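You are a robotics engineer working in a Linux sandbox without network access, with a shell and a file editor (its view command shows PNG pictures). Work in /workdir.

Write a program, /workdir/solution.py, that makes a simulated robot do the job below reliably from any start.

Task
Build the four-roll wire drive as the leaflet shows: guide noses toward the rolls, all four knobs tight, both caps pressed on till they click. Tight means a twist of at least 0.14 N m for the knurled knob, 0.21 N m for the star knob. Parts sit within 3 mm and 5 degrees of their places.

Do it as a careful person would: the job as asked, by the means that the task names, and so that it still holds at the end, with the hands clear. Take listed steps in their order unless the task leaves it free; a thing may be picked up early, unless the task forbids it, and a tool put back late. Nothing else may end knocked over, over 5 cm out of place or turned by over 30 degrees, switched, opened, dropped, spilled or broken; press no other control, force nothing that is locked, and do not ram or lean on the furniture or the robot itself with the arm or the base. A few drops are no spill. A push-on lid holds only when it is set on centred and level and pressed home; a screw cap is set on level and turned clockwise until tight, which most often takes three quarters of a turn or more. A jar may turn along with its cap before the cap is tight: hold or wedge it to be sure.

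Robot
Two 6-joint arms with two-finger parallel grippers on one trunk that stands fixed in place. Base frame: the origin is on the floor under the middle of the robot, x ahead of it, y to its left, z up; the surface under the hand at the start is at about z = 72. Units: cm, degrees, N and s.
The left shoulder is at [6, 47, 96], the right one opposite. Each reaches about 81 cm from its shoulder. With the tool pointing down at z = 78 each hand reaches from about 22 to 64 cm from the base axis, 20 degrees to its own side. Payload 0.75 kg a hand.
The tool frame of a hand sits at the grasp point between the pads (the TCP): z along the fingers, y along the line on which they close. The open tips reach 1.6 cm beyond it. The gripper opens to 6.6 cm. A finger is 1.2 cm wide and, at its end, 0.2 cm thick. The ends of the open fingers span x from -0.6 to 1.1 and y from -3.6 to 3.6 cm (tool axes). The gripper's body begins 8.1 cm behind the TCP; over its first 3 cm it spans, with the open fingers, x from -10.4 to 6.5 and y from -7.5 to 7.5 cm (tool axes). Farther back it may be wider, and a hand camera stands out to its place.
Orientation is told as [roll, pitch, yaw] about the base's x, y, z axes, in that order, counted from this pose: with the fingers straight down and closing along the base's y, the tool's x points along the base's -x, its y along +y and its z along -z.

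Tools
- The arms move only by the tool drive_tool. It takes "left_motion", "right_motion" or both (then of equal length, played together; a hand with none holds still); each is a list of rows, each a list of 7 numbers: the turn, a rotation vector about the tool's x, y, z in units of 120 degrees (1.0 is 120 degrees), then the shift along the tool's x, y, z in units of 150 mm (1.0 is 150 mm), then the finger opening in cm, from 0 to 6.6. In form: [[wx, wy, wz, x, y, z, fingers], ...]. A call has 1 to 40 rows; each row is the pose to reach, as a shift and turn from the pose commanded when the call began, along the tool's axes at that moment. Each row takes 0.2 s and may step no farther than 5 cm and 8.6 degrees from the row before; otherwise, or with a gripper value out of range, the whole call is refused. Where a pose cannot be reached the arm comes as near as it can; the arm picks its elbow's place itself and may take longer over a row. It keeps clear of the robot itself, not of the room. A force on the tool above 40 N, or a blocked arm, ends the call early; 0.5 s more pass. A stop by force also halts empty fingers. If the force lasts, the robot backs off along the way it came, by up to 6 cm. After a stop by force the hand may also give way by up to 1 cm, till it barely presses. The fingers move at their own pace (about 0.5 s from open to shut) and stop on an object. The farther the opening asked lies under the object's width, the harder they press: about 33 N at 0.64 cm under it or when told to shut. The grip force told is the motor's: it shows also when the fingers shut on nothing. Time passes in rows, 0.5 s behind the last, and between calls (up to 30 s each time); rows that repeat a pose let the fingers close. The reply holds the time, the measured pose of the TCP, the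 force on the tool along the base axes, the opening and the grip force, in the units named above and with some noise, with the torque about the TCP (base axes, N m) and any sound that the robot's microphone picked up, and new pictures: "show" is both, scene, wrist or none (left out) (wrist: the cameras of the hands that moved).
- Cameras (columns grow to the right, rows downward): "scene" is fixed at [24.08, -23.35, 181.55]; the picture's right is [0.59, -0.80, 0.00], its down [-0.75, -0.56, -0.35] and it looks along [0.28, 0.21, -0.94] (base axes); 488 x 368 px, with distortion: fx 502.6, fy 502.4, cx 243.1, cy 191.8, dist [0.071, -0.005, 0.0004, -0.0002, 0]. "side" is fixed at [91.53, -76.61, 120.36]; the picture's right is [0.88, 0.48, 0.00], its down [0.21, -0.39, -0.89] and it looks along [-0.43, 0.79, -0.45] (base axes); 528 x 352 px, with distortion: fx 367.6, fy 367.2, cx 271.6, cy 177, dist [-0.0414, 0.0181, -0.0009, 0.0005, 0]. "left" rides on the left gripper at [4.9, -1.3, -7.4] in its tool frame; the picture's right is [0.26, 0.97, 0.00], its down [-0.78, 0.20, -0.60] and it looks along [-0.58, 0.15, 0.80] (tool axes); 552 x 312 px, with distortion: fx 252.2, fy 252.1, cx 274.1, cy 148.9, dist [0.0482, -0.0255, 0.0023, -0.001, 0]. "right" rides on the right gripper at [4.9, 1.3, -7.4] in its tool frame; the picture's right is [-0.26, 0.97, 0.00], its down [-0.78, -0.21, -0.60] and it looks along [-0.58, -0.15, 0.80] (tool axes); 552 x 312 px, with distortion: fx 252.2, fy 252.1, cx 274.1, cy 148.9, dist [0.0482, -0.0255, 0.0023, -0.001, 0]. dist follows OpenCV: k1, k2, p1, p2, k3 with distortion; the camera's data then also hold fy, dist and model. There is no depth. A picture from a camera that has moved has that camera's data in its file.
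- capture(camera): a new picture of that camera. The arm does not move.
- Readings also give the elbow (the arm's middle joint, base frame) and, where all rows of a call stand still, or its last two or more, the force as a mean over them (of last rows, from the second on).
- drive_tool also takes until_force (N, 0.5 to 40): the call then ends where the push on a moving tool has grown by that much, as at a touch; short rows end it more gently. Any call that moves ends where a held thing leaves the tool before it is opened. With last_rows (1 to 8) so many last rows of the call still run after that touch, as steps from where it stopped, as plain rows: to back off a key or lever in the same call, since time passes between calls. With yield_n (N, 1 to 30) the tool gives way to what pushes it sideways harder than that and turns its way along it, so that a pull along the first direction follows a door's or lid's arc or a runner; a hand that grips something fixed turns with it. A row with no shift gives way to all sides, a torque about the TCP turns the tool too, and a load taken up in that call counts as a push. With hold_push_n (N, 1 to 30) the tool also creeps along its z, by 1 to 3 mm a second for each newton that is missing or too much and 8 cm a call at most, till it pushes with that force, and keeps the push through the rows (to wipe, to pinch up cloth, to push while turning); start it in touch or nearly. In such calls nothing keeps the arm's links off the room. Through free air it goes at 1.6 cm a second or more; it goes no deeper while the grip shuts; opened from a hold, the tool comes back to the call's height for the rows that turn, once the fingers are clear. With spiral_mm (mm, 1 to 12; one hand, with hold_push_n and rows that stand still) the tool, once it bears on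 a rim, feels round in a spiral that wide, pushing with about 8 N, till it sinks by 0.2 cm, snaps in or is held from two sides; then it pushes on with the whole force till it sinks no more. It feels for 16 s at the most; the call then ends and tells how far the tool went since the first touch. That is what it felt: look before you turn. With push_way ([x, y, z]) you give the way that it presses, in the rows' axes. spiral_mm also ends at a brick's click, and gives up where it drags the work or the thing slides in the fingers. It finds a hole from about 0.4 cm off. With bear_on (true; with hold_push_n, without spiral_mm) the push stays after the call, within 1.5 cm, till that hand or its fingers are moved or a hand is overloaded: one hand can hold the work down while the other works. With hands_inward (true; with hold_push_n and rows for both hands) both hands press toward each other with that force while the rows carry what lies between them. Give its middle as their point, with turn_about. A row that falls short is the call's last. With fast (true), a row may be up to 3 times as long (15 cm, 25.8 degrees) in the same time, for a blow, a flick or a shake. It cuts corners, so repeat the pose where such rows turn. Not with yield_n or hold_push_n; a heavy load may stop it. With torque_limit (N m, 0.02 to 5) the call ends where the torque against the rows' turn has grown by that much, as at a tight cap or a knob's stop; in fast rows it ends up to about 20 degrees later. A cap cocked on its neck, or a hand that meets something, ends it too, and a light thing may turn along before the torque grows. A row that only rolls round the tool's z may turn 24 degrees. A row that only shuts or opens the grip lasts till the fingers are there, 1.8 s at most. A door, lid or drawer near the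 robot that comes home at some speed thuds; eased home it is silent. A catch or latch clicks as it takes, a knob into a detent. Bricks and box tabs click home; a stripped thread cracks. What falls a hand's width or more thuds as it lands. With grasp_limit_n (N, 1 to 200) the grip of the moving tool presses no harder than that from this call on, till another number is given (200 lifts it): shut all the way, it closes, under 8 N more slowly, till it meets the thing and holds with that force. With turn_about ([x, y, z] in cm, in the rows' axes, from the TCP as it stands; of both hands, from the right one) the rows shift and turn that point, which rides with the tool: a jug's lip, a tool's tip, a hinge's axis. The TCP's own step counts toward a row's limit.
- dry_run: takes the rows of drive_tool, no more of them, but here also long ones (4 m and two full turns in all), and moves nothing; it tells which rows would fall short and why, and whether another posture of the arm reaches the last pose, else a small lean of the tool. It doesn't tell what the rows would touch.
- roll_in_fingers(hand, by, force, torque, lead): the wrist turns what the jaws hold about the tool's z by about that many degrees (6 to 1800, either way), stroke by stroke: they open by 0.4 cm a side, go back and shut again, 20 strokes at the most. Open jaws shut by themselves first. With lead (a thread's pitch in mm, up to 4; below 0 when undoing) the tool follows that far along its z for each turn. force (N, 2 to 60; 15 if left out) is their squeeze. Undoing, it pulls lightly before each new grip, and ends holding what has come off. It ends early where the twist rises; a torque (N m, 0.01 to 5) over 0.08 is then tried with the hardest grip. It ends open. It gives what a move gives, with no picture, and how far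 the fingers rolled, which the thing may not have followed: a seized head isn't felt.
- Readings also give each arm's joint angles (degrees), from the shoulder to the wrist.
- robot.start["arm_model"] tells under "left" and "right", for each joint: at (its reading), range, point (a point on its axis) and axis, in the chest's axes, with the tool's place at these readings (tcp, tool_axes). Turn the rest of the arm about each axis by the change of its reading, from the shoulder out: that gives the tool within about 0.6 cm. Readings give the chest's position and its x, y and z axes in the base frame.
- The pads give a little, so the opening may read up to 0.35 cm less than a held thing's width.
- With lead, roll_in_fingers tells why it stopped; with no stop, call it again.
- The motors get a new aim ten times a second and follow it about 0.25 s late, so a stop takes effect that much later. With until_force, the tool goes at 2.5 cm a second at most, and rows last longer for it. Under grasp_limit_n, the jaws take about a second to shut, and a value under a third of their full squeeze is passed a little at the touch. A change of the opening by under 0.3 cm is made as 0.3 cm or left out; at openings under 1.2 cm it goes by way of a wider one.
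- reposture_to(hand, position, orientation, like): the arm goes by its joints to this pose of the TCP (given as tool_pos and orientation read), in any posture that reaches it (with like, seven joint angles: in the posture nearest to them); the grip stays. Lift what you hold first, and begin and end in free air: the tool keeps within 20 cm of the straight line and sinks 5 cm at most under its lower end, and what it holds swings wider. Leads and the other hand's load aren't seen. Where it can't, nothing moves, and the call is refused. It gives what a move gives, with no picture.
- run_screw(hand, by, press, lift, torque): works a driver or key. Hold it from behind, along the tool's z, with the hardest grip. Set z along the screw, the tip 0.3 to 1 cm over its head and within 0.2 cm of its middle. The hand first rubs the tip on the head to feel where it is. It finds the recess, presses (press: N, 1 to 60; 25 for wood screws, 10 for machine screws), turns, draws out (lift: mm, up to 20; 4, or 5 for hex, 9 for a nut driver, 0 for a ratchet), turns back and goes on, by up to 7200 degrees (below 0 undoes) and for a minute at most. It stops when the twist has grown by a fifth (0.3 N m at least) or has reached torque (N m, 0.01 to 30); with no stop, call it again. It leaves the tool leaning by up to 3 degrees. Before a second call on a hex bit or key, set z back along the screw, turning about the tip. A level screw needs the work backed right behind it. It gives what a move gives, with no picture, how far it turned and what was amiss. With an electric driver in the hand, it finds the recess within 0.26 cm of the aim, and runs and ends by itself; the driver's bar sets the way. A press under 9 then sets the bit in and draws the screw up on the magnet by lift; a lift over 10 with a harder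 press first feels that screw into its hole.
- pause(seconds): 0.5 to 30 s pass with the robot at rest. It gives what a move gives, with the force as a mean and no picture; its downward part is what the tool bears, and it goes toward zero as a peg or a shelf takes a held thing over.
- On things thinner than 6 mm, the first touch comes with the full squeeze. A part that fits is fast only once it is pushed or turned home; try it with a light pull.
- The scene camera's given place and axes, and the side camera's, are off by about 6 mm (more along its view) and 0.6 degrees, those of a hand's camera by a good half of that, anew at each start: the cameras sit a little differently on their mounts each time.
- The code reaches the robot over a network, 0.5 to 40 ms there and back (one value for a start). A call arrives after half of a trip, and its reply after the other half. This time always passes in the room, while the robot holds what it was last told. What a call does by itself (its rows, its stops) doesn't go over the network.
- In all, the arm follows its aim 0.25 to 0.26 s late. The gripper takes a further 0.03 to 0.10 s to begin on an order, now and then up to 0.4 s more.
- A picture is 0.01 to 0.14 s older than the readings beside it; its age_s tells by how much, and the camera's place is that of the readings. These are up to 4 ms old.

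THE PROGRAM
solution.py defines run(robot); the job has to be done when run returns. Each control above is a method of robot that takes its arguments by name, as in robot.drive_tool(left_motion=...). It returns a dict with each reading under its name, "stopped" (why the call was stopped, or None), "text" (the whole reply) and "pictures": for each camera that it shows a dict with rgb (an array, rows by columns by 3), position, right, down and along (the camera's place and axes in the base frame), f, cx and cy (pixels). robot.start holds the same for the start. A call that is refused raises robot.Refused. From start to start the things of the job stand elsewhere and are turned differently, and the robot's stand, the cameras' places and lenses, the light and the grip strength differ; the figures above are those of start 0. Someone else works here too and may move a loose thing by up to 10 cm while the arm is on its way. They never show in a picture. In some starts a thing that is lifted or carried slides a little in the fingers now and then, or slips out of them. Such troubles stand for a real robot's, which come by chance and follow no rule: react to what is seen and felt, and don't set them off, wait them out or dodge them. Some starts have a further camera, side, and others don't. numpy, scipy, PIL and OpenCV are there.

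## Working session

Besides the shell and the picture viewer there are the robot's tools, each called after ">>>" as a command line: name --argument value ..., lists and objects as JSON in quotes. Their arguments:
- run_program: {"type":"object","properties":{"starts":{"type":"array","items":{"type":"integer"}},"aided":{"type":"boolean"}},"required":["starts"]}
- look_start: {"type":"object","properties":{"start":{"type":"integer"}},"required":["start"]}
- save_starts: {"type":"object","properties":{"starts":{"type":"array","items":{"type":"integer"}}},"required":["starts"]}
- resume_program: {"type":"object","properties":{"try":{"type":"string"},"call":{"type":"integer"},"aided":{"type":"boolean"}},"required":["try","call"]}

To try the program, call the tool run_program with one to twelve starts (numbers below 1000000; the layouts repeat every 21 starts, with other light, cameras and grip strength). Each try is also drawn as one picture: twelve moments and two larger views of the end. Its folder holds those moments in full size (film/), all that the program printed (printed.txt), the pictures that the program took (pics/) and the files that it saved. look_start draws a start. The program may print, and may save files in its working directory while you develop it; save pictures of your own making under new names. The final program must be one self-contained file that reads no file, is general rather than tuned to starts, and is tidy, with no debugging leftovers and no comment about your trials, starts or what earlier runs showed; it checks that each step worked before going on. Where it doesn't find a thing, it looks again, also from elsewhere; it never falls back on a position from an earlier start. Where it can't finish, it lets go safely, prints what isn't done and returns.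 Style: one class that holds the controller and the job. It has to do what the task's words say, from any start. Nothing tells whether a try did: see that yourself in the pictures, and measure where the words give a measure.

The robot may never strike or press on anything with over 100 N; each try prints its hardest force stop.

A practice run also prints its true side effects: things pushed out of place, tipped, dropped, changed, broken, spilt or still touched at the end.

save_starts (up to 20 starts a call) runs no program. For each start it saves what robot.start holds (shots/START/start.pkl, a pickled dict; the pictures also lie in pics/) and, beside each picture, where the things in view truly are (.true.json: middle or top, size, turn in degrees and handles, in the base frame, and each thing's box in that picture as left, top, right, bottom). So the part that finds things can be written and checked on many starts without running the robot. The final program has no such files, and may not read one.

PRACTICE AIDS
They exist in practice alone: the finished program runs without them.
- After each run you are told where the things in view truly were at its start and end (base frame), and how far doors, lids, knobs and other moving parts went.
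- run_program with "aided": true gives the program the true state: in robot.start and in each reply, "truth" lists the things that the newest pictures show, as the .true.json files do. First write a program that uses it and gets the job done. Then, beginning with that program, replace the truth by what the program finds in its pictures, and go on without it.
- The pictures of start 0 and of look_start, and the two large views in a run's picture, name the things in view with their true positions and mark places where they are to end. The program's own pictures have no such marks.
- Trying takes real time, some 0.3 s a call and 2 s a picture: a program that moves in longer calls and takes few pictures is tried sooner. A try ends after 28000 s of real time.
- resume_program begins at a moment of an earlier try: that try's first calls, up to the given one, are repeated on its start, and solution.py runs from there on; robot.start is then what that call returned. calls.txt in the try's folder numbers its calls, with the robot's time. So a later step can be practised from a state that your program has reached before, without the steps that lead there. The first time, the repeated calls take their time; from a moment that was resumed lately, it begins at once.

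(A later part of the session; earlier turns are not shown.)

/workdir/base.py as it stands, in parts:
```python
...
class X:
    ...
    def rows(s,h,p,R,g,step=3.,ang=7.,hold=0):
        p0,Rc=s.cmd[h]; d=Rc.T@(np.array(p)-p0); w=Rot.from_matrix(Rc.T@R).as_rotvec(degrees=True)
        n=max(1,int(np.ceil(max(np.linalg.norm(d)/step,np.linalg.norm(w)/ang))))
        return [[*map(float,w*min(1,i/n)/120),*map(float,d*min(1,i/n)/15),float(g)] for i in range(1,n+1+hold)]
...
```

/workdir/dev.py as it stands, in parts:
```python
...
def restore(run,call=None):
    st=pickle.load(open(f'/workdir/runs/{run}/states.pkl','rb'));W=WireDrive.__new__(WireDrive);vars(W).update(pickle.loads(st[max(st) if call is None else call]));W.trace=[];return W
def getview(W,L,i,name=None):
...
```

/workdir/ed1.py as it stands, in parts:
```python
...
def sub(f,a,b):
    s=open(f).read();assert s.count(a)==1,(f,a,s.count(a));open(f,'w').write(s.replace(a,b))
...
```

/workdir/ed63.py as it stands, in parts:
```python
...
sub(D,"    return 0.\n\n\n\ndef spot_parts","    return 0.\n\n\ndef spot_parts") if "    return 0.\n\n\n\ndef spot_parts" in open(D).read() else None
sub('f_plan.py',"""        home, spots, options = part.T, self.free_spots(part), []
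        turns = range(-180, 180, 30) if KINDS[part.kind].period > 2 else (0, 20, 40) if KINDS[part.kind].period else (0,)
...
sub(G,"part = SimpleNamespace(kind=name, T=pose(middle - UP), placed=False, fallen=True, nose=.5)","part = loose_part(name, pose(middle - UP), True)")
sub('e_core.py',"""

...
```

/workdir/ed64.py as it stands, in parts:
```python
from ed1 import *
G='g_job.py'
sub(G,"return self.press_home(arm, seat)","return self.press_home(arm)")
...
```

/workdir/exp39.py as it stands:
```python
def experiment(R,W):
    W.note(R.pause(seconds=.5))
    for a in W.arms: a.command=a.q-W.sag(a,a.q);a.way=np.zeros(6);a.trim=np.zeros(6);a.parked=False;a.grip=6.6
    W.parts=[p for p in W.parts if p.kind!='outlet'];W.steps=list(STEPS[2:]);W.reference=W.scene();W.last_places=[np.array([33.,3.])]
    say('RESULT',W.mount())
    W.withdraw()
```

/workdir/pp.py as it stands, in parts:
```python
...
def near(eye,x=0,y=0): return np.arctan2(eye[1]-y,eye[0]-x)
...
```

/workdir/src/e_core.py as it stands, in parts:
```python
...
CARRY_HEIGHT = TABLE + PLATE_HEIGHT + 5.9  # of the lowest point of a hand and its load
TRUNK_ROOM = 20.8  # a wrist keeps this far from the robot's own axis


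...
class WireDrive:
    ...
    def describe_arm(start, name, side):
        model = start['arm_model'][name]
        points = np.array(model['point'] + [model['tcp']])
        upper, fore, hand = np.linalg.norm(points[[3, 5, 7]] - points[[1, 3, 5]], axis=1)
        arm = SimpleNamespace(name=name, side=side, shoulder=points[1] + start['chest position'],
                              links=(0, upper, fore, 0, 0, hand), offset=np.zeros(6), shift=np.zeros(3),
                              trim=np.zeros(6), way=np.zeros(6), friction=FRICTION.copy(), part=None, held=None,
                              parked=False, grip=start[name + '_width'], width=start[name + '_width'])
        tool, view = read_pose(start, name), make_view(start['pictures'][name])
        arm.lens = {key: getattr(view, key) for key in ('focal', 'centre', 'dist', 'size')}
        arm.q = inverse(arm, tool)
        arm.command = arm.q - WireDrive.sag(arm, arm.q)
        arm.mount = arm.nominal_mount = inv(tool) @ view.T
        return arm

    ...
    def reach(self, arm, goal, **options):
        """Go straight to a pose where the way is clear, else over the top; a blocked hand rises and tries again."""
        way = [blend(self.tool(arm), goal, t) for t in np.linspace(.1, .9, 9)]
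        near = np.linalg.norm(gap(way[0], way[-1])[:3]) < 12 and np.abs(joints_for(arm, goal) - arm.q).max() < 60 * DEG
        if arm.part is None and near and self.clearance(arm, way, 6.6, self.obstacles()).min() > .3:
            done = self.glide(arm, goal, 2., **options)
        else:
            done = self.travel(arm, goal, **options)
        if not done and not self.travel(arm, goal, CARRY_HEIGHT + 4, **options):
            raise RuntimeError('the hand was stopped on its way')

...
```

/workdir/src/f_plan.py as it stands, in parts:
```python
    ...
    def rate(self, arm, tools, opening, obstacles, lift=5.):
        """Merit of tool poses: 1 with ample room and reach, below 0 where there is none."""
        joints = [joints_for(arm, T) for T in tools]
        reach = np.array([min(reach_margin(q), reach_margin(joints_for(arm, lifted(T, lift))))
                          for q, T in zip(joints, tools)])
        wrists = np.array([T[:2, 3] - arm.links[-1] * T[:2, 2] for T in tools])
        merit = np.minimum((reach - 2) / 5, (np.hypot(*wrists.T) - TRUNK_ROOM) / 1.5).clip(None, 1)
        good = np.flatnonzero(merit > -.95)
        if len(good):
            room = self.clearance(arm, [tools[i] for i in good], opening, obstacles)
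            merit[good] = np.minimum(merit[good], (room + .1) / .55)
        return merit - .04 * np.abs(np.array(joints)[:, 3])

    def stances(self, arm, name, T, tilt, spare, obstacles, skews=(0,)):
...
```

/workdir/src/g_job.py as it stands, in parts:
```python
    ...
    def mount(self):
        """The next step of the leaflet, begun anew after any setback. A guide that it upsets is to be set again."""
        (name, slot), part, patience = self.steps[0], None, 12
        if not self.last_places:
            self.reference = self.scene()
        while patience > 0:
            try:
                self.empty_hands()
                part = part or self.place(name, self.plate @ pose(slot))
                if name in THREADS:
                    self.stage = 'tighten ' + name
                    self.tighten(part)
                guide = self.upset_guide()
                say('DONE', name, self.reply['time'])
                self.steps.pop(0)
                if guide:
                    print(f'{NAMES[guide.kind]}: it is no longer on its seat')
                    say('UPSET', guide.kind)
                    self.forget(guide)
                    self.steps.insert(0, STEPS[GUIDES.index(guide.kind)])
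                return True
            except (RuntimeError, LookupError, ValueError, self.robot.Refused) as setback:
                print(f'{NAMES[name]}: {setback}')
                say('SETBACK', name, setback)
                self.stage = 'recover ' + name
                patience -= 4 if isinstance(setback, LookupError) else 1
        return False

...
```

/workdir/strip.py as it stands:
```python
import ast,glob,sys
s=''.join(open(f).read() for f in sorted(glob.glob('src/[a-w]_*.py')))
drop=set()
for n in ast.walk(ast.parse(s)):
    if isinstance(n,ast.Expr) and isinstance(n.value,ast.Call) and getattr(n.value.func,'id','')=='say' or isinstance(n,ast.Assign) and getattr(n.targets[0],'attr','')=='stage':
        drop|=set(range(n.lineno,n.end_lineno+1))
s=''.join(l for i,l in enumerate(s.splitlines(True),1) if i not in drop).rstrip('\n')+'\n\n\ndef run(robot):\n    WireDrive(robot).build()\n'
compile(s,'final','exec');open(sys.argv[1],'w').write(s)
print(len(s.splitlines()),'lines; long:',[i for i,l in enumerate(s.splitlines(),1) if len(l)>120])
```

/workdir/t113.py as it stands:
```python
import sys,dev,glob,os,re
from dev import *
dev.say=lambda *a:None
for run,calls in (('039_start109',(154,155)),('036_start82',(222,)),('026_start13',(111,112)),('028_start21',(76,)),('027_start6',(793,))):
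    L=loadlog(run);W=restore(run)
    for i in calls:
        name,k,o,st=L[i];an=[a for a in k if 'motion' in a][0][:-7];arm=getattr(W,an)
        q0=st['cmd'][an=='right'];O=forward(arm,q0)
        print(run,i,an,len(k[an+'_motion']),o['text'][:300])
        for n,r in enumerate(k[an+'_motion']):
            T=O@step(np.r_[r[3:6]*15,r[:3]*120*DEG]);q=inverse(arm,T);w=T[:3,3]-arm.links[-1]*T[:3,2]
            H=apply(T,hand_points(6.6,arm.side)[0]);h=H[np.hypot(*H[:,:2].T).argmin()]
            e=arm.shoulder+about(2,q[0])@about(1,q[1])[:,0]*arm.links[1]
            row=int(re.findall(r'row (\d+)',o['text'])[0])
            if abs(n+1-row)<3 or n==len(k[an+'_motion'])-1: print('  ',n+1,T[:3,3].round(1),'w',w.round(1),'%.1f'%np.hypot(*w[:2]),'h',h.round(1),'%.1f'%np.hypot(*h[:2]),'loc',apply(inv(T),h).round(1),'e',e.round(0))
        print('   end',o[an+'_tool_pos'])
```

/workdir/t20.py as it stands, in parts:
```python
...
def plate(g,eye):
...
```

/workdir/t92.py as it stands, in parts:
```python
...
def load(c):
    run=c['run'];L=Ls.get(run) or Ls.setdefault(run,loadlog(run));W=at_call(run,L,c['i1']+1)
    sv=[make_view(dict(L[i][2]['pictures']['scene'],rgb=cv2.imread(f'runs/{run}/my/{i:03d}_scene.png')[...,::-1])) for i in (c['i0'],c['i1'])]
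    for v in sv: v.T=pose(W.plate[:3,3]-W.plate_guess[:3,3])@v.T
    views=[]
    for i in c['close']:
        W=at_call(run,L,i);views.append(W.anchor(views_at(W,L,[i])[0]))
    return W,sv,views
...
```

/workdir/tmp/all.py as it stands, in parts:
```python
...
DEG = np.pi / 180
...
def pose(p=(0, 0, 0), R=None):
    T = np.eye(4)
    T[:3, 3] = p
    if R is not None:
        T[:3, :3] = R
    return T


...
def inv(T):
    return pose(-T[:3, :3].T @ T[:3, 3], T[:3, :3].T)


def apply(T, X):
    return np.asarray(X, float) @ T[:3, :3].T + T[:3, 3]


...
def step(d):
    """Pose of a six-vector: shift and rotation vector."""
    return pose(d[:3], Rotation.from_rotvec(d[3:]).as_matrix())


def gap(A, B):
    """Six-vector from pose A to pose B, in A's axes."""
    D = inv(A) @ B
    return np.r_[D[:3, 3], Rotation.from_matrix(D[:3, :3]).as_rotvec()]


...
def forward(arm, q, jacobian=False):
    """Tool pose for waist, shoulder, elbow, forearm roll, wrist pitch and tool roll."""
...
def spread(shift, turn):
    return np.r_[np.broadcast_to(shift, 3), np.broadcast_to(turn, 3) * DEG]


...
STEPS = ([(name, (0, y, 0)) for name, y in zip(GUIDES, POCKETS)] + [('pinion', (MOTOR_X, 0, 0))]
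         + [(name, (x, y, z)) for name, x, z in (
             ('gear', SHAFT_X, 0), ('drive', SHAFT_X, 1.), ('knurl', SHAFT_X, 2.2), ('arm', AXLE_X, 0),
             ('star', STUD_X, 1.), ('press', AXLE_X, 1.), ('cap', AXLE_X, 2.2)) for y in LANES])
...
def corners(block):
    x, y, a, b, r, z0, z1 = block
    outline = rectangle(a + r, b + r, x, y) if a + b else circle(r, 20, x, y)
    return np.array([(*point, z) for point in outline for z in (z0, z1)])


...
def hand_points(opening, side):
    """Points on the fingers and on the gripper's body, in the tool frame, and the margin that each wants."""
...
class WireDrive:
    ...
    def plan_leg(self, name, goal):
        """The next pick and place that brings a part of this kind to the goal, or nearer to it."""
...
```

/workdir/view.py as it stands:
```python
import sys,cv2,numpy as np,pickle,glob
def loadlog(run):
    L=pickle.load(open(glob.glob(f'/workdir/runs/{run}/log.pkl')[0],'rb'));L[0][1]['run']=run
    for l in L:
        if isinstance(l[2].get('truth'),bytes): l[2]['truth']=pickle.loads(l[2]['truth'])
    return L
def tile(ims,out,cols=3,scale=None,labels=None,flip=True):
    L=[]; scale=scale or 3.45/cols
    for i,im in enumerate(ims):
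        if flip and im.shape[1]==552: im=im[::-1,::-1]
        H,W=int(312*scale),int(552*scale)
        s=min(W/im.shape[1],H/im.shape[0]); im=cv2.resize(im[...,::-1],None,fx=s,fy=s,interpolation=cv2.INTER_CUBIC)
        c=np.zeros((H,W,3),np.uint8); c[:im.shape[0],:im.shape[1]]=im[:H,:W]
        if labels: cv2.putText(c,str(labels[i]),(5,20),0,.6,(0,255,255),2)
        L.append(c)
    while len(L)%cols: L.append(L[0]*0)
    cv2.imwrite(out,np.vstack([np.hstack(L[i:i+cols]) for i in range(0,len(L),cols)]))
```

```bash
cd /workdir && cat > t114.py <<'E'
import sys,dev,glob,os,re
from dev import *
dev.say=lambda *a:None
out=[]
for f in sorted(glob.glob('runs/03[0-9]*/log.pkl')+glob.glob('runs/02[6-9]*/log.pkl')):
    run=f.split('/')[1]
    try: L=loadlog(run);W=restore(run)
    except Exception as e: continue
    for i,(name,k,o,st) in enumerate(L):
        if name!='drive_tool' or st is None: continue
        an=[a for a in k if 'motion' in a][0][:-7];arm=getattr(W,an)
        if min(o[an+'_tool_pos'][0],99)>40: continue
        O=forward(arm,st['cmd'][an=='right']);rows=k[an+'_motion']
        bad="robot's body" in o['text']
        if bad: r=rows[int(re.findall(r'row (\d+)',o['text'])[0])-1]
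        elif o.get('stopped') or 'out of reach' in o['text']: continue
        else: r=rows[-1]
        T=O@step(np.r_[r[3:6]*15,r[:3]*120*DEG])
        if np.hypot(*apply(T,hand_points(6.6,arm.side)[0])[:,:2].T).min()<20: out.append((run,i,arm.side,bad,T,st['note']))
pickle.dump(out,open('tmp/near.pkl','wb'));print(len(out),sum(o[3] for o in out))
E
time python t114.py
cat > t115.py <<'E'
import dev
from dev import *
out=pickle.load(open('tmp/near.pkl','rb'));rows=[]
for run,i,side,bad,T,note in out:
    P=hand_points(6.6,side)[0];H=apply(T,P);B=H[P[:,2]>-12];b=B[np.hypot(*B[:,:2].T).argmin()];w=T[:3,3]-20.*T[:3,2]
    rows.append((np.hypot(*b[:2]),np.hypot(*w[:2]),bad,run,i,note,b,w,apply(inv(T),b)))
seen=set()
for r in sorted(rows,key=lambda r:r[0]):
    key=(r[3],r[5],round(r[0]),r[2])
    if key in seen or r[0]>19.5 and not r[2]: continue
    seen.add(key);print('BAD' if r[2] else '   ','%.1f w %.1f'%r[:2],*r[3:6],r[6].round(1),r[7].round(1),r[8].round(1))
E
python t115.py | head -90
```

```text
325 18
    14.8 w 21.7 039_start109 156 recover outlet [14.10  4.20 86.10] [21.50  2.80 97.90] [-10.40  -2.50 -11.00]
BAD 15.7 w 22.6 039_start109 155 pick outlet [15.60  1.90 85.20] [22.40  2.80 97.10] [-10.40  -0.00 -11.00]
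BAD 16.7 w 17.8 029_start46 748 rescue cap [13.60 -9.80 86.30] [ 14.60 -10.20  97.40] [  6.50   0.20 -11.00]
    16.9 w 18.8 028_start21 130 pick inlet [16.90 -1.30 82.30] [17.20  7.70 90.50] [  3.00  -7.50 -11.00]
    17.0 w 18.0 029_start46 750 recover cap [13.90 -9.80 89.10] [ 14.90 -10.20 100.10] [  6.50   0.20 -11.00]
BAD 17.4 w 19.3 028_start21 76 pick inlet [17.40 -1.20 80.30] [17.70  7.80 88.50] [  3.00  -7.50 -11.00]
BAD 17.5 w 21.0 026_start13 111 relay middle [17.50  0.50 82.60] [20.90  2.10 96.10] [-10.40   2.50 -11.00]
BAD 17.7 w 16.2 029_start48 333 recover arm [16.70 -5.90 83.10] [15.60  4.20 89.70] [  3.00  -7.50 -11.00]
    17.8 w 16.2 029_start48 331 recover arm [16.60 -6.30 89.10] [15.70  3.90 95.50] [  3.00  -7.50 -11.00]
    17.8 w 23.3 036_start82 220 pick drive [16.70  6.10 85.90] [23.30  1.50 94.90] [  3.00   7.50 -11.00]
BAD 17.8 w 23.4 036_start82 222 pick drive [16.80  6.00 84.20] [23.40  1.50 93.30] [  3.00   7.50 -11.00]
    17.9 w 24.4 031_start61 187 rescue middle [ 17.70   2.40 103.20] [ 24.40   0.70 112.40] [  6.50   2.80 -11.00]
    18.0 w 24.5 033_start69 210 recover gear [ 18.00   1.20 102.00] [ 24.50   1.50 111.50] [  6.50   2.80 -11.00]
    18.2 w 24.7 028_start22 377 ref [ 18.10   2.30 102.00] [ 24.60   1.80 111.40] [  6.50   2.80 -11.00]
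    18.2 w 24.7 028_start22 338 drop knurl [ 18.10   2.30 102.00] [ 24.60   1.80 111.40] [  6.50   2.80 -11.00]
    18.3 w 21.0 026_start13 110 relay middle [18.20  1.40 87.30] [ 20.90   1.80 101.00] [-10.40   2.50 -11.00]
    18.6 w 25.0 033_start64 36  [ 18.40   2.30 102.00] [ 25.00   1.80 111.40] [  6.50   2.80 -11.00]
    18.6 w 25.6 028_start15 337 drop knurl [ 18.50   1.40 102.60] [ 25.50   1.00 111.60] [  6.50   2.80 -11.00]
    18.6 w 25.6 028_start15 388 ref [ 18.60   1.40 102.60] [ 25.60   0.90 111.60] [  6.50   2.80 -11.00]
    18.6 w 25.6 028_start15 217 drop drive [ 18.60   1.40 102.60] [ 25.60   1.00 111.60] [  6.50   2.80 -11.00]
    18.6 w 25.2 028_start0 82 ref [ 18.50  -1.90 102.50] [ 25.20  -1.10 111.80] [  6.50  -2.80 -11.00]
    18.6 w 25.2 029_start48 487 recover press [ 18.60   1.20 101.60] [ 25.10   1.50 111.00] [  6.50   2.80 -11.00]
    18.6 w 25.2 028_start0 54 drop inlet [ 18.50  -1.90 102.50] [ 25.20  -1.00 111.80] [  6.50  -2.80 -11.00]
    18.7 w 25.2 029_start40 177 recover middle [ 18.50   2.60 102.30] [ 25.20   0.90 111.40] [  6.50   2.80 -11.00]
    18.9 w 26.7 036_start82 218 pick drive [17.30  7.60 89.00] [ 25.50   8.00 100.70] [ 3.00  7.50 -8.10]
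    18.9 w 25.9 029_start51 526 recover star [ 18.90   1.00 103.10] [ 25.90   0.30 112.10] [  6.50   2.80 -11.00]
    18.9 w 25.5 029_start47 496 recover press [ 18.90  -1.50 103.10] [ 25.50  -0.90 112.40] [  6.50  -2.80 -11.00]
    18.9 w 24.6 028_start21 113 pick inlet [18.90  0.00 83.50] [24.00 -5.30 93.10] [ -3.00  -7.50 -11.00]
    19.0 w 25.9 029_start46 738 rescue cap [ 18.90  -1.60 103.20] [ 25.90  -0.50 112.20] [  6.50  -2.80 -11.00]
    19.1 w 25.8 027_start20 24  [ 18.90   2.00 102.50] [ 25.80   1.40 111.60] [  6.50   2.80 -11.00]
    19.1 w 26.0 028_start15 31  [ 19.00  -1.30 102.70] [ 26.00  -1.00 111.70] [  6.50  -2.80 -11.00]
    19.1 w 25.8 027_start13 27  [ 19.00   1.50 102.70] [ 25.80   1.20 111.90] [  6.50   2.80 -11.00]
    19.1 w 26.1 029_start51 405 rescue star [ 19.00   1.30 102.50] [ 26.10   0.60 111.50] [  6.50   2.80 -11.00]
    19.1 w 26.0 029_start41 32  [19.00 -1.80 98.60] [ 26.00  -0.90 112.00] [ 6.50 -2.80 -6.70]
    19.1 w 26.0 029_start41 303 rescue gear [19.00 -1.80 98.70] [ 26.00  -0.90 112.10] [ 6.50 -2.80 -6.70]
    19.1 w 26.1 027_start14 21  [ 19.10  -1.60 102.70] [ 26.10  -0.90 111.80] [  6.50  -2.80 -11.00]
    19.1 w 25.9 029_start43 23  [ 19.10  -0.70 103.10] [ 25.90  -1.10 112.40] [  6.50  -2.80 -11.00]
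    19.1 w 26.0 029_start41 258 recover gear [19.10 -1.80 98.80] [ 26.00  -0.90 112.10] [ 6.50 -2.80 -6.70]
    19.1 w 25.2 029_start40 182 pick middle [19.10  0.80 83.80] [24.60 -5.30 92.70] [ -3.00  -7.50 -11.00]
    19.2 w 27.5 028_start2 136 ref [19.00 -2.50 87.80] [ 27.40  -3.20 100.30] [ 6.50  2.80 -6.70]
    19.3 w 26.4 039_start109 147 guides [19.20  2.00 98.80] [ 26.40   0.50 111.90] [ 6.50  2.80 -6.70]
    19.3 w 27.0 036_start77 29  [19.30  0.70 99.20] [ 27.00   0.20 112.10] [ 6.50  2.80 -6.70]
    19.3 w 16.7 029_start45 428 relay knurl [18.30 -6.30 88.20] [15.80 -5.60 99.00] [  6.50   0.20 -11.00]
    19.4 w 21.5 028_start22 297 relay knurl [18.60  5.60 81.10] [21.20 -3.60 88.50] [  3.00   7.50 -11.00]
BAD 19.4 w 16.7 029_start45 429 relay knurl [18.30 -6.60 78.50] [15.60 -5.80 89.30] [  6.50   0.20 -11.00]
    19.4 w 26.1 028_start12 26  [ 19.30   2.10 102.30] [ 26.00   1.40 111.50] [  6.50   2.80 -11.00]
    19.4 w 21.6 026_start13 107 pick middle [19.40 -1.30 80.00] [19.20 -9.80 88.60] [  3.00   7.50 -11.00]
    19.5 w 26.0 036_start76 23  [ 19.30  -2.10 102.80] [ 25.90  -1.50 112.10] [  6.50  -2.80 -11.00]
    19.5 w 25.2 028_start21 104 relay inlet [19.50 -0.10 83.00] [24.70 -5.40 92.60] [ -3.00  -7.50 -11.00]
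BAD 19.7 w 16.9 029_start45 430 relay knurl [18.60 -6.50 79.30] [16.00 -5.70 90.10] [  6.50   0.20 -11.00]
BAD 20.0 w 19.0 027_start6 793 recover star [18.80 -7.00 79.00] [18.80  2.70 86.30] [  3.00  -7.50 -11.00]
real	0m11.107s
user	0m10.859s
sys	0m0.322s
```

```bash
cd /workdir && cat ed1.py && cat > ed100.py <<'E'
from ed1 import *
sub('e_core.py',"TRUNK_ROOM = 20.8  # a wrist keeps this far from the robot's own axis\n",
"""WRIST_ROOM, GRIPPER_ROOM = 20.8, 17.9  # they keep this far from the robot's own axis
GRIPPER_CORNERS = np.array([(x, side * y, -11) for x, y in ((-10.4, 2.5), (-3, 7.5), (3, 7.5)) for side in (-1, 1)])
""")
sub('e_core.py',"""                              parked=False, grip=start[name + '_width'], width=start[name + '_width'])""",
"""                              parked=False, grip=start[name + '_width'], width=start[name + '_width'], barred=[])""")
sub('e_core.py',"""            raise RuntimeError('the hand was stopped on its way')""",
"""            arm.barred.append(goal)
            raise RuntimeError('the hand was stopped on its way')""")
sub('f_plan.py',"""        \"\"\"Merit of tool poses: 1 with ample room and reach, below 0 where there is none.\"\"\"""",
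"""        \"\"\"Merit of tool poses: 1 with ample room and reach, below 0 where there is none.
        A pose like one that the hand has just failed to get to counts less.\"\"\"""")
sub('f_plan.py',"""        merit = np.minimum((reach - 2) / 5, (np.hypot(*wrists.T) - TRUNK_ROOM) / 1.5).clip(None, 1)
""","""        corners = np.array([apply(T, GRIPPER_CORNERS)[:, :2] for T in tools])
        trunk = np.minimum(np.hypot(*wrists.T) - WRIST_ROOM, np.hypot(*corners.T).min(0) - GRIPPER_ROOM)
        merit = np.minimum((reach - 2) / 5, trunk / 1.5).clip(None, 1)
""")
sub('f_plan.py',"""        return merit - .04 * np.abs(np.array(joints)[:, 3])
""","""        for barred in arm.barred:
            merit -= [.4 * (np.abs(gap(barred, T)) < spread(5, 14)).all() for T in tools]
        return merit - .04 * np.abs(np.array(joints)[:, 3])
""")
sub('g_job.py',"""        (name, slot), part, patience = self.steps[0], None, 12
""","""        (name, slot), part, patience = self.steps[0], None, 12
        self.left.barred, self.right.barred = [], []
""")
E
cd src && PYTHONPATH=.. python ../ed100.py && cd .. && grep -n "TRUNK_ROOM\|def spread" -A2 src/*.py; sed -i 's/a.parked=False;a.grip=6.6/a.parked=False;a.grip=6.6;a.barred=[]/' exp39.py; sed -i 's/W.trace=\[\];return W/W.trace=[];[vars(a).setdefault("barred",[]) for a in W.arms];return W/' dev.py; cat t108.py; cat mk.py
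```

```text
import re
def sub(f,a,b):
    s=open(f).read();assert s.count(a)==1,(f,a,s.count(a));open(f,'w').write(s.replace(a,b))
def between(f,a,b,new):
    s=open(f).read();i=s.index(a);j=s.index(b,i);open(f,'w').write(s[:i]+new+s[j:])
src/b_vis.py:199:def spread(shift, turn):
src/b_vis.py-200-    return np.r_[np.broadcast_to(shift, 3), np.broadcast_to(turn, 3) * DEG]
import sys,dev
from dev import *
dev.say=lambda *a:None
import multiprocessing as mp
def one(run):
    W=restore(run);W.parts=[];out=[]
    for a in W.arms: a.part=None
    for name,slot in STEPS:
        goal=W.plate@pose(slot);obs=W.obstacles();best=[]
        for arm in W.arms:
            for tilt in np.arange(0,55,6)*DEG:
                for way,(m,tool,width,_) in W.stances(arm,name,goal,tilt,.5,obs).items():
                    P=apply(tool,hand_points(width+.85,arm.side)[0]);d=min([distance(apply(inv(p.T),P),GUIDE_BLOCK).min() for p in W.parts if p.kind in GUIDES],default=9)
                    best.append((m-.25*abs(tilt-12*DEG),m,arm.name[0],tilt/DEG,d))
        b=max(best);p=SimpleNamespace(kind=name,T=goal,placed=True);W.parts.append(p)
        s='%-7s %5.1f merit %.2f %s tilt %2.0f d %.2f n>0 %d'%(name,slot[1],*b[1:],sum(x[1]>0 for x in best))
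        if name in THREADS:
            st=W.plan_strokes(p);ds=[]
            for h in np.linspace(-1,1,9)*st.half+st.middle:
                P=apply(pose(goal[:3,3])@grasp(name,h,st.tilt)[0],hand_points(KINDS[name].width+1,st.arm.side)[0]);ds.append(min(distance(apply(inv(q.T),P),GUIDE_BLOCK).min() for q in W.parts if q.kind in GUIDES))
            s+='  strokes %s tilt %.0f half %.0f worth %.2f d %.2f'%(st.arm.name[0],st.tilt/DEG,st.half/DEG,st.worth,min(ds))
        out.append(s)
    return run+' plate y %.1f\n'%W.plate[1,3]+'\n'.join(out[3:])
if __name__=='__main__':
    with mp.Pool(2) as P: print('\n'.join(P.map(one,sys.argv[1:],1)))
import sys,glob,pickle,base64,zlib
# mk.py experiment.py [run call]
s=''.join(open(f).read() for f in sorted(glob.glob('src/[a-x]_*.py')))+'\n'+open(sys.argv[1]).read()
if len(sys.argv)>2:
    st=pickle.load(open(f'runs/{sys.argv[2]}/states.pkl','rb'));s+='\nSTATE=%r\n'%base64.b64encode(zlib.compress(st[int(sys.argv[3])])).decode()+'CALL0=%s\n'%sys.argv[-1]
open('solution.py','w').write(s);compile(s,'solution.py','exec')
```

```bash
cd /workdir && cat > t116.py <<'E'
import sys,dev,glob
from dev import *
dev.say=lambda *a:None
import multiprocessing as mp
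def one(run):
    st=pickle.load(open(f'runs/{run}/states.pkl','rb'))
    for k in sorted(st):
        W=restore(run,k)
        if len(W.parts)==len(STEPS) and W.surveyed: break
    for a in W.arms: a.part=None
    out=[]
    for name,slot in STEPS:
        goal=W.plate@pose(slot);r=[]
        for room in (0,17.9):
            dev.GRIPPER_ROOM=room
            try: p=W.plan_leg(name,goal)
            except Exception as e: return run+' '+repr(e)
            r.append(p)
        if abs(r[0].merit-r[1].merit)>.03: out.append('%s %.2f%s -> %.2f%s at %s'%(name,r[0].merit,'r'*(r[0].goal is not goal),r[1].merit,'r'*(r[1].goal is not goal),r[1].part.T[:2,3].round()))
        p.part.T=goal;p.part.placed=True
    return run+' '+' | '.join(out)
if __name__=='__main__':
    runs={}
    for f in sorted(glob.glob('runs/03[1-6]*/states.pkl')):
        r=f.split('/')[1];runs[int(r.split('start')[1])%21]=r
    print(len(runs))
    with mp.Pool(4) as P:
        for s in P.imap(one,list(runs.values())): print(s,flush=True)
E
nproc; time timeout 560 python t116.py
```

```text
2
21
033_start73 
033_start74 
033_start75 
036_start76 
036_start77 
036_start78 
036_start79 
036_start80 
036_start81 
036_start82 
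036_start83 
036_start84 
036_start85 
036_start86 
036_start87 
033_start67 
033_start68 
033_start69 
034_start70 ValueError('max() iterable argument is empty')
033_start71 
033_start72 
real	5m12.922s
user	10m14.560s
sys	0m0.424s
```

```bash
cd /workdir && python lint.py; python mk.py exp39.py 038_start109 141
```

```text
unused ['__init__', 'run']
```

>>> resume_program --try "037_start109" --call 160 --aided true

```text
start 109: the program ran to its end; ended at 748 s after 85 calls; force stops 0; side effects: none; picture: runs/040_start109/film.png
truly, at the start (base frame, cm): motor pinion middle [38.4, 8.1, 72.5], turned -73.0 degrees; inlet wire guide middle [59.8, 20.9, 73.3], turned -107.0 degrees; middle wire guide middle [48.9, 26.1, 73.3], turned -74.0 degrees; outlet wire guide middle [48.8, 19.8, 73.3], turned -119.0 degrees; drive gear middle [50.4, 13.7, 72.5], turned -109.0 degrees; drive roll middle [42.6, 15.5, 72.6], turned -58.0 degrees; pressure arm middle [43.6, -17.2, 73.5], turned -93.0 degrees; pressure roll middle [44.4, -28.5, 72.6], turned -97.0 degrees; drive gear middle [63.8, 14.0, 72.5], turned -90.0 degrees; drive roll middle [42.8, 21.9, 72.6], turned -90.0 degrees; pressure arm middle [55.0, -22.6, 73.5], turned -84.0 degrees; pressure roll middle [52.1, -30.1, 72.6], turned -101.0 degrees; knurled knob middle [66.3, 20.6, 72.7], turned -80.0 degrees; star knob middle [65.5, -24.9, 73.0], turned -88.0 degrees; axle cap middle [48.0, -38.8, 72.7], turned -99.0 degrees; knurled knob middle [62.1, 28.1, 72.7], turned -98.0 degrees
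truly, at the end (base frame, cm): motor pinion middle [38.4, 8.1, 72.5], turned -73.0 degrees; inlet wire guide middle [54.0, 2.8, 78.8], turned -89.0 degrees; middle wire guide middle [54.0, -4.5, 78.8], turned -90.0 degrees; outlet wire guide middle [54.0, -11.9, 78.8], turned -90.0 degrees; drive gear middle [50.4, 13.7, 72.5], turned -109.0 degrees; drive roll middle [42.6, 15.5, 72.6], turned -58.0 degrees; pressure arm middle [43.6, -17.2, 73.5], turned -93.0 degrees; pressure roll middle [44.4, -28.5, 72.6], turned -97.0 degrees; drive gear middle [63.8, 14.0, 72.5], turned -90.0 degrees; drive roll middle [42.8, 21.9, 72.6], turned -90.0 degrees; pressure arm middle [55.0, -22.6, 73.5], turned -84.0 degrees; pressure roll middle [52.1, -30.1, 72.6], turned -101.0 degrees; knurled knob middle [66.3, 20.6, 72.7], turned -80.0 degrees; star knob middle [65.5, -24.9, 73.0], turned -88.0 degrees; axle cap middle [48.0, -38.8, 72.7], turned -99.0 degrees; knurled knob middle [62.1, 28.1, 72.7], turned -98.0 degrees
outlet guide: the hand was stopped on its way
== mark 226 end t 748.5
```

```bash
cd /workdir && cut -c1-220 runs/040*/say.txt | grep -v "hover\|  h " | head -50
```

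```text
[147 489s] survey right [25.90  0.74 90.86] 18 [0.70]
[149 500s] examine outlet [-0.98 -0.21  0.00] lead 0.16 share 0.78 like 0.65 [([29.2, 5.3, 72.6], 90)]
[150 512s] examine outlet [-0.98 -0.21  0.00] lead 0.60 share 0.93 like 0.51 [([29.2, 5.3, 72.6], 90)]
[151 522s] first 0.91 55 0.54 [ 0.10 -0.02  0.09 -0.09  0.00  0.00]
[151 522s] plan outlet left relay tip 0.04 0.05
[152 524s] second 0.82 110 [-0.14 -0.08 -0.01  0.20  0.00  0.00]
[154 527s] down miss [ 0.04  0.10 -0.05]
[155 528s] width 2.5 24.7 [ 0.04  0.14 -0.08]
[155 528s] seat merit 0.99
[162 541s] release 5.1499999999999995 [ 0.05 -0.08 -0.01]
[164 544s] examine outlet [-0.91  0.41  0.00] lead 0.21 share 0.84 like 0.63 [([30.0, 13.6, 72.6], 90)]
[165 556s] examine outlet [-0.91  0.41  0.00] lead 0.63 share 0.85 like 0.54 [([30.0, 13.6, 72.6], 90)]
[167 575s] first 0.96 55 0.47 [-0.00 -0.05  0.16  0.85  0.00  0.00]
[167 575s] plan outlet left relay tip 0.47 0.47
[168 575s] STOPPED None ["left hand out of reach, approached as far as the arm can: row 25 (row 25: the arm would meet the robot's body; short by 1.1 cm and 0.0 degrees)"]
[169 581s] STOPPED None ["left hand out of reach, approached as far as the arm can: row 12 (row 12: the arm would meet the robot's body; short by 0.8 cm and 0.0 degrees)"]
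[169 584s] SETBACK outlet the hand was stopped on its way
[173 597s] first 0.91 55 0.48 [-0.06  0.02 -0.22 -0.90  0.00  0.00]
[173 597s] plan outlet left relay tip 0.23 0.13
[174 604s] second 0.79 110 [ 0.24 -0.03  0.08  0.34  0.00  0.00]
[177 609s] down miss [0.06 0.06 0.15]
[178 610s] width 3.4 24.2 [0.08 0.07 0.14]
[178 610s] seat merit 0.98
[185 625s] release 6.049999999999999 [-0.03  0.03 -0.02]
[187 630s] examine outlet [ 0.00 -0.00 -1.00] lead 0.05 share 0.67 like 0.56 [([31.4, 12.0, 73.3], 0)]
[188 642s] examine outlet [0.00 0.00 1.00] lead 0.05 share 0.82 like 0.42 [([31.4, 12.0, 73.3], 0)]
[189 650s] examine outlet [0.00 0.00 1.00] lead 0.52 share 0.83 like 0.56 [([31.4, 12.0, 73.3], 0)]
[190 662s] first 0.72 48 0.54 [-0.11 -0.05 -0.07  0.00  0.00 -1.34]
[190 662s] nose 1.09
[191 666s] first 0.93 55 0.57 [ 0.00 -0.13  0.29  0.00  0.00 -0.19]
[191 666s] nose 2.86
[191 666s] plan outlet left relay  1.09 1.09
[192 671s] second 0.67 101 [ 0.04 -0.01  0.07  0.00  0.00  0.17]
[194 675s] down miss [-0.03  0.20 -0.05]
[195 676s] width 1.11 24.0 [-0.02  0.25 -0.12]
[195 676s] seat merit 0.99
[201 687s] release 3.7600000000000002 [ 0.10 -0.24 -0.01]
[204 701s] first 0.76 48 0.53 [-0.03  0.04 -0.25  0.00  0.00 -0.78]
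[204 701s] nose 4.86
[204 701s] plan outlet right   1.09 1.09
[205 703s] second 0.76 94 [-0.02 -0.01  0.01  0.00  0.00  0.69]
[208 708s] down miss [ 0.03 -0.09  0.02]
[209 709s] width 1.11 23.9 [ 0.03 -0.16 -0.08]
[209 709s] seat merit 0.99
[211 722s] plate left 0.89 148 [-0.03  0.02 -0.00 -0.18  0.04 -0.02]
[212 722s] plate right 0.97 31 [ 0.03  0.06 -0.00 -0.10  0.03 -0.09]
[212 722s] hold 0.83 97 [ 0.00 -0.10  0.11 -0.05 -0.48  0.01] [0.75 0.01 2.45]
[216 728s] seated 0 [-0.03 -0.02  0.02 -0.06 -0.15 -0.09] [('outlet ', [54.0, -11.8, 78.8], -90.0, 1)]
[218 730s] release 3.7600000000000002 [ 0.17  0.07 -0.02]
[220 732s] plate left 0.92 136 [ 0.00  0.01 -0.02 -0.14  0.03 -0.03]
```

```bash
cd /workdir && sed -i "s/for run,calls in (.*):$/for run,calls in (('040_start109',(168,169)),):/; s/print('  ',n+1,/print('  ',n+1,(q\/DEG).round(),/" t113.py && python t113.py
```

```text
040_start109 168 left 30 left hand out of reach, approached as far as the arm can: row 25 (row 25: the arm would meet the robot's body; short by 1.1 cm and 0.0 degrees)
   23 [-69.00 -67.00 120.00  78.00  27.00  64.00] [28.40 14.00 84.40] w [16.80 19.20 99.80] 25.5 h [17.00 10.80 91.20] 20.1 loc [ -3.00   7.50 -11.00] e [ 10.00  36.00 124.00]
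   24 [-69.00 -65.00 121.00  83.00  27.00  59.00] [28.40 14.10 83.30] w [16.80 19.20 98.70] 25.5 h [17.00 10.80 90.00] 20.1 loc [ -3.00   7.50 -11.00] e [ 11.00  35.00 124.00]
   25 [-69.00 -62.00 121.00  89.00  27.00  52.00] [28.40 14.10 81.70] w [16.80 19.20 97.10] 25.5 h [17.00 10.80 88.40] 20.2 loc [ -3.00   7.50 -11.00] e [ 11.00  33.00 123.00]
   26 [-69.00 -58.00 121.00  95.00  27.00  45.00] [28.50 14.20 79.90] w [16.80 19.20 95.30] 25.5 h [17.10 10.80 86.60] 20.2 loc [ -3.00   7.50 -11.00] e [ 12.00  32.00 122.00]
   27 [-69.00 -55.00 120.00 102.00  28.00  37.00] [28.70 13.70 78.40] w [16.90 18.80 93.70] 25.3 h [17.30 10.40 85.10] 20.1 loc [ -3.00   7.50 -11.00] e [ 12.00  31.00 121.00]
   30 [-69.00 -48.00 119.00 111.00  29.00  27.00] [28.70 13.70 75.30] w [16.90 18.80 90.60] 25.3 h [17.30 10.40 81.90] 20.2 loc [ -3.00   7.50 -11.00] e [ 13.00  28.00 119.00]
   end [28.57, 14.01, 82.79]
040_start109 169 left 18 left hand out of reach, approached as far as the arm can: row 12 (row 12: the arm would meet the robot's body; short by 0.8 cm and 0.0 degrees)
   10 [-68.00 -70.00 120.00  71.00  28.00  72.00] [28.80 14.30 86.30] w [ 17.20  19.30 101.70] 25.8 h [17.50 10.90 93.10] 20.6 loc [ -3.00   7.50 -11.00] e [ 10.00  37.00 125.00]
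   11 [-68.00 -67.00 120.00  77.00  27.00  65.00] [28.80 14.30 84.70] w [ 17.20  19.30 100.10] 25.8 h [17.50 10.90 91.40] 20.6 loc [ -3.00   7.50 -11.00] e [ 10.00  36.00 124.00]
   12 [-68.00 -64.00 121.00  84.00  27.00  57.00] [28.80 14.40 82.80] w [17.20 19.30 98.30] 25.8 h [17.50 10.90 89.60] 20.6 loc [ -3.00   7.50 -11.00] e [ 11.00  34.00 123.00]
   13 [-68.00 -60.00 121.00  91.00  27.00  49.00] [28.80 14.40 81.00] w [17.20 19.30 96.40] 25.8 h [17.50 11.00 87.70] 20.6 loc [ -3.00   7.50 -11.00] e [ 12.00  33.00 123.00]
   14 [-68.00 -57.00 120.00  98.00  27.00  41.00] [29.10 14.00 79.50] w [17.30 19.00 94.80] 25.7 h [17.70 10.60 86.10] 20.6 loc [ -3.00   7.50 -11.00] e [ 12.00  31.00 122.00]
   18 [-68.00 -48.00 119.00 111.00  29.00  27.00] [29.20 14.00 75.30] w [17.30 19.00 90.60] 25.7 h [17.70 10.60 81.90] 20.6 loc [ -3.00   7.50 -11.00] e [ 14.00  28.00 119.00]
   end [28.46, 14.48, 82.7]
```

View /workdir/start0/pics/000_side.png

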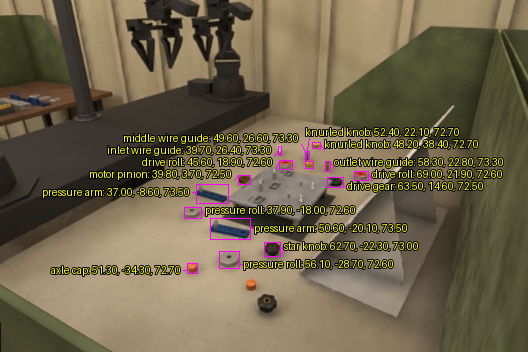

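```bash
cd /workdir && sed -i "s/runs\/03\[0-9\]\*/runs\/0[34][0-9]*/; s/if np.hypot(\*apply(T,hand_points(6.6,arm.side)\[0\])\[:,:2\].T).min()<20/if apply(T,hand_points(6.6,arm.side)[0])[:,0].min()<19/" t114.py && python t114.py && cat > t117.py <<'E'
import dev
from dev import *
out=pickle.load(open('tmp/near.pkl','rb'));rows=[]
for run,i,side,bad,T,note in out:
    B=apply(T,GRIPPER_CORNERS);b=B[B[:,0].argmin()];w=T[:3,3]-20.*T[:3,2]
    rows.append((min(b[0]-17.9,w[0]-20.8),bad,run,i,note,b,w))
seen=set()
for r in sorted(rows,key=lambda r:r[0]):
    key=(r[2],r[4],round(r[0]),r[1])
    if key in seen or r[0]>.8 and not r[1]: continue
    seen.add(key);print('BAD' if r[1] else '   ','%.1f'%r[0],*r[2:5],r[5].round(1),r[6].round(1))
E
python t117.py | head -90
```

```text
258 20
BAD -6.2 029_start46 748 rescue cap [ 12.50 -18.00  88.30] [ 14.60 -10.20  97.40]
    -6.0 029_start46 751 recover cap [ 12.80 -17.90  96.10] [ 14.80 -10.10 105.10]
BAD -5.2 029_start45 429 relay knurl [ 18.70 -14.50  81.50] [15.60 -5.80 89.30]
BAD -5.2 029_start48 333 recover arm [16.70 -5.90 83.10] [15.60  4.20 89.70]
    -5.1 029_start48 331 recover arm [16.60 -6.30 89.10] [15.70  3.90 95.50]
    -5.0 029_start45 428 relay knurl [ 18.80 -14.20  91.10] [15.80 -5.60 99.00]
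BAD -4.3 040_start109 168 pick outlet [13.60 17.50 83.70] [16.80 19.20 97.20]
    -4.1 040_start109 170 recover outlet [13.80 17.60 85.30] [16.90 19.20 98.80]
    -3.8 039_start109 157 recover outlet [14.10  4.30 91.80] [ 21.50   2.70 103.60]
    -3.6 028_start21 130 pick inlet [16.90 -1.30 82.30] [17.20  7.70 90.50]
    -3.4 028_start21 73 pick inlet [16.90 -1.30 82.50] [17.40  7.60 90.60]
BAD -3.2 028_start21 132 pick inlet [17.40 -1.20 80.20] [17.60  7.70 88.40]
BAD -2.8 039_start109 155 pick outlet [15.10  4.30 85.30] [22.40  2.80 97.10]
    -2.7 028_start3 99 pick outlet [21.80 -3.80 83.10] [ 18.10 -11.10  92.00]
    -2.5 036_start87 85 pick outlet [21.80 -4.30 83.10] [ 18.30 -11.70  92.00]
    -2.5 029_start50 645 relay star [ 15.40 -25.40  90.20] [ 21.00 -30.00  99.80]
    -2.5 028_start3 97 pick outlet [21.70 -4.30 83.00] [ 18.30 -11.70  92.00]
    -2.4 033_start66 86 pick outlet [22.00 -4.00 83.00] [ 18.40 -11.40  91.90]
    -2.3 032_start61 93 rescue middle [ 15.60 -24.50  90.90] [ 20.60 -30.40 100.20]
    -2.1 034_start70 320 rescue middle [ 15.80 -25.10  89.60] [ 21.20 -29.90  99.30]
BAD -2.1 039_start109 154 pick outlet [15.80  4.70 84.60] [23.30  3.00 96.20]
    -2.1 029_start45 88 pick outlet [22.10 -4.70 83.00] [ 18.70 -12.10  91.90]
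    -2.0 027_start6 790 recover star [18.80 -7.00 80.50] [18.80  2.60 87.80]
BAD -2.0 027_start6 793 recover star [18.80 -7.00 79.00] [18.80  2.70 86.30]
    -1.8 040_start109 174 pick outlet [18.50 10.10 83.10] [19.00 18.20 92.00]
    -1.6 026_start13 107 pick middle [19.40 -1.30 80.00] [19.20 -9.80 88.60]
    -1.4 027_start6 788 recover star [18.90 -7.60 90.50] [19.40  2.30 97.50]
    -1.2 029_start50 597 pick star [20.70 -4.50 81.90] [19.60  4.60 89.80]
    -1.2 036_start82 220 pick drive [16.70  6.10 85.90] [23.30  1.50 94.90]
BAD -1.1 036_start82 222 pick drive [16.80  6.00 84.20] [23.40  1.50 93.30]
    -0.9 028_start21 182 relay middle [ 17.00 -23.60  91.20] [ 22.20 -29.80 100.20]
    -0.9 040_start109 189 relay outlet [17.00 18.80 90.20] [22.90 23.60 99.70]
    -0.8 029_start50 646 relay star [ 17.10 -20.30  88.10] [ 20.60 -13.60  97.50]
    -0.8 029_start40 281 relay outlet [ 17.10 -15.50  90.60] [ 22.90 -20.70  99.90]
    -0.5 036_start79 148 relay outlet [ 17.40 -16.70  90.50] [ 23.70 -20.80 100.00]
    -0.5 034_start70 321 rescue middle [ 17.40 -20.30  87.40] [ 20.90 -13.80  97.00]
    -0.5 029_start40 200 relay middle [ 17.40 -15.90  90.60] [ 23.20 -21.10  99.80]
    -0.4 031_start58 130 relay outlet [17.50 17.30 90.90] [ 23.70  22.00 100.20]
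BAD -0.4 026_start13 111 relay middle [17.50  0.50 82.60] [20.90  2.10 96.10]
    -0.1 033_start69 828 recover star [19.40 -5.60 80.20] [20.70  4.00 87.50]
    -0.0 029_start50 576 pick star [ 18.80 -19.80  83.80] [ 20.80 -11.90  92.70]
    0.1 026_start13 110 relay middle [18.20  1.40 87.30] [ 20.90   1.80 101.00]
    0.4 028_start22 298 relay knurl [18.50  5.60 80.60] [21.20 -3.60 88.00]
    0.5 028_start22 304 relay knurl [18.70  5.60 83.50] [21.30 -3.60 91.00]
```

```bash
cd /workdir && cat > ed101.py <<'E'
from ed1 import *
sub('e_core.py',"""WRIST_ROOM, GRIPPER_ROOM = 20.8, 17.9  # they keep this far from the robot's own axis
""","""TRUNK_ROOM = 20.8  # a wrist keeps this far from the robot's own axis
BEAM_ROOM = np.array([17.9, 86.5])  # a gripper's corners keep ahead of this x or above this z, clear of the trunk
""")
sub('f_plan.py',"""        corners = np.array([apply(T, GRIPPER_CORNERS)[:, :2] for T in tools])
        trunk = np.minimum(np.hypot(*wrists.T) - WRIST_ROOM, np.hypot(*corners.T).min(0) - GRIPPER_ROOM)
""","""        corners = np.array([apply(T, GRIPPER_CORNERS)[:, ::2] for T in tools])
        trunk = np.minimum(np.hypot(*wrists.T) - TRUNK_ROOM, (corners - BEAM_ROOM).max(2).min(1))
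""")
E
cd src && PYTHONPATH=.. python ../ed101.py && cd .. && sed -i 's/for room in (0,17.9):/for room in (0,17.9):/; s/dev.GRIPPER_ROOM=room/dev.BEAM_ROOM=np.array([room,86.5])/' t116.py && python mk.py exp39.py 038_start109 141 && timeout 570 python t116.py
```

```text
21
033_start73 
033_start74 
033_start75 
036_start76 
036_start77 
036_start78 
036_start79 
036_start80 
036_start81 
036_start82 
036_start83 
036_start84 
036_start85 
036_start86 
036_start87 
033_start67 
033_start68 
033_start69 
034_start70 ValueError('max() iterable argument is empty')
033_start71 
033_start72 
```

>>> resume_program --try "037_start109" --call 160 --aided true

```text
start 109: the program ran to its end; ended at 799 s after 100 calls; force stops 0; side effects: none; picture: runs/041_start109/film.png
truly, at the start (base frame, cm): motor pinion middle [38.4, 8.1, 72.5], turned -73.0 degrees; inlet wire guide middle [59.8, 20.9, 73.3], turned -107.0 degrees; middle wire guide middle [48.9, 26.1, 73.3], turned -74.0 degrees; outlet wire guide middle [48.8, 19.8, 73.3], turned -119.0 degrees; drive gear middle [50.4, 13.7, 72.5], turned -109.0 degrees; drive roll middle [42.6, 15.5, 72.6], turned -58.0 degrees; pressure arm middle [43.6, -17.2, 73.5], turned -93.0 degrees; pressure roll middle [44.4, -28.5, 72.6], turned -97.0 degrees; drive gear middle [63.8, 14.0, 72.5], turned -90.0 degrees; drive roll middle [42.8, 21.9, 72.6], turned -90.0 degrees; pressure arm middle [55.0, -22.6, 73.5], turned -84.0 degrees; pressure roll middle [52.1, -30.1, 72.6], turned -101.0 degrees; knurled knob middle [66.3, 20.6, 72.7], turned -80.0 degrees; star knob middle [65.5, -24.9, 73.0], turned -88.0 degrees; axle cap middle [48.0, -38.8, 72.7], turned -99.0 degrees; knurled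 knob middle [62.1, 28.1, 72.7], turned -98.0 degrees
truly, at the end (base frame, cm): motor pinion middle [38.4, 8.1, 72.5], turned -73.0 degrees; inlet wire guide middle [54.0, 2.8, 78.8], turned -89.0 degrees; middle wire guide middle [54.0, -4.5, 78.8], turned -90.0 degrees; outlet wire guide middle [54.0, -11.9, 78.8], turned -90.0 degrees; drive gear middle [50.4, 13.7, 72.5], turned -109.0 degrees; drive roll middle [42.6, 15.5, 72.6], turned -58.0 degrees; pressure arm middle [43.6, -17.2, 73.5], turned -93.0 degrees; pressure roll middle [44.4, -28.5, 72.6], turned -97.0 degrees; drive gear middle [63.8, 14.0, 72.5], turned -90.0 degrees; drive roll middle [42.8, 21.9, 72.6], turned -90.0 degrees; pressure arm middle [55.0, -22.6, 73.5], turned -84.0 degrees; pressure roll middle [52.1, -30.1, 72.6], turned -101.0 degrees; knurled knob middle [66.3, 20.6, 72.7], turned -80.0 degrees; star knob middle [65.5, -24.9, 73.0], turned -88.0 degrees; axle cap middle [48.0, -38.8, 72.7], turned -99.0 degrees; knurled knob middle [62.1, 28.1, 72.7], turned -98.0 degrees
== mark 241 end t 799.0
```

```bash
cd /workdir && grep -c STOPPED runs/041*/say.txt; grep "plan \|SETBACK\|RESULT" runs/041*/say.txt; python strip.py solution.py && python lint.py solution.py; cp solution.py old/final_b.py; cp -r src old/src_041; md5sum solution.py; diff old/final_a.py solution.py
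```

```text
0
[151 521s] plan outlet left relay tip 0.04 0.05
[168 571s] plan outlet left relay tip 0.04 0.03
[185 623s] plan outlet left relay tip 0.04 0.03
[203 694s] plan outlet right relay tip 0.90 0.90
[219 745s] plan outlet right   1.07 1.07
[238 792s] RESULT True
2111 lines; long: []
unused ['__init__', 'run']
a9d666637fba86ab45048178a0d2d450  solution.py
906a907,908
> BEAM_ROOM = np.array([17.9, 86.5])  # a gripper's corners keep ahead of this x or above this z, clear of the trunk
> GRIPPER_CORNERS = np.array([(x, side * y, -11) for x, y in ((-10.4, 2.5), (-3, 7.5), (3, 7.5)) for side in (-1, 1)])
937c939
<                               parked=False, grip=start[name + '_width'], width=start[name + '_width'])
---
>                               parked=False, grip=start[name + '_width'], width=start[name + '_width'], barred=[])
1073a1076
>             arm.barred.append(goal)
1290c1293,1294
<         """Merit of tool poses: 1 with ample room and reach, below 0 where there is none."""
---
>         """Merit of tool poses: 1 with ample room and reach, below 0 where there is none.
>         A pose like one that the hand has just failed to get to counts less."""
1295c1299,1301
<         merit = np.minimum((reach - 2) / 5, (np.hypot(*wrists.T) - TRUNK_ROOM) / 1.5).clip(None, 1)
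---
>         corners = np.array([apply(T, GRIPPER_CORNERS)[:, ::2] for T in tools])
>         trunk = np.minimum(np.hypot(*wrists.T) - TRUNK_ROOM, (corners - BEAM_ROOM).max(2).min(1))
>         merit = np.minimum((reach - 2) / 5, trunk / 1.5).clip(None, 1)
1299a1306,1307
>         for barred in arm.barred:
>             merit -= [.4 * (np.abs(gap(barred, T)) < spread(5, 14)).all() for T in tools]
2045a2054
>         self.left.barred, self.right.barred = [], []
```

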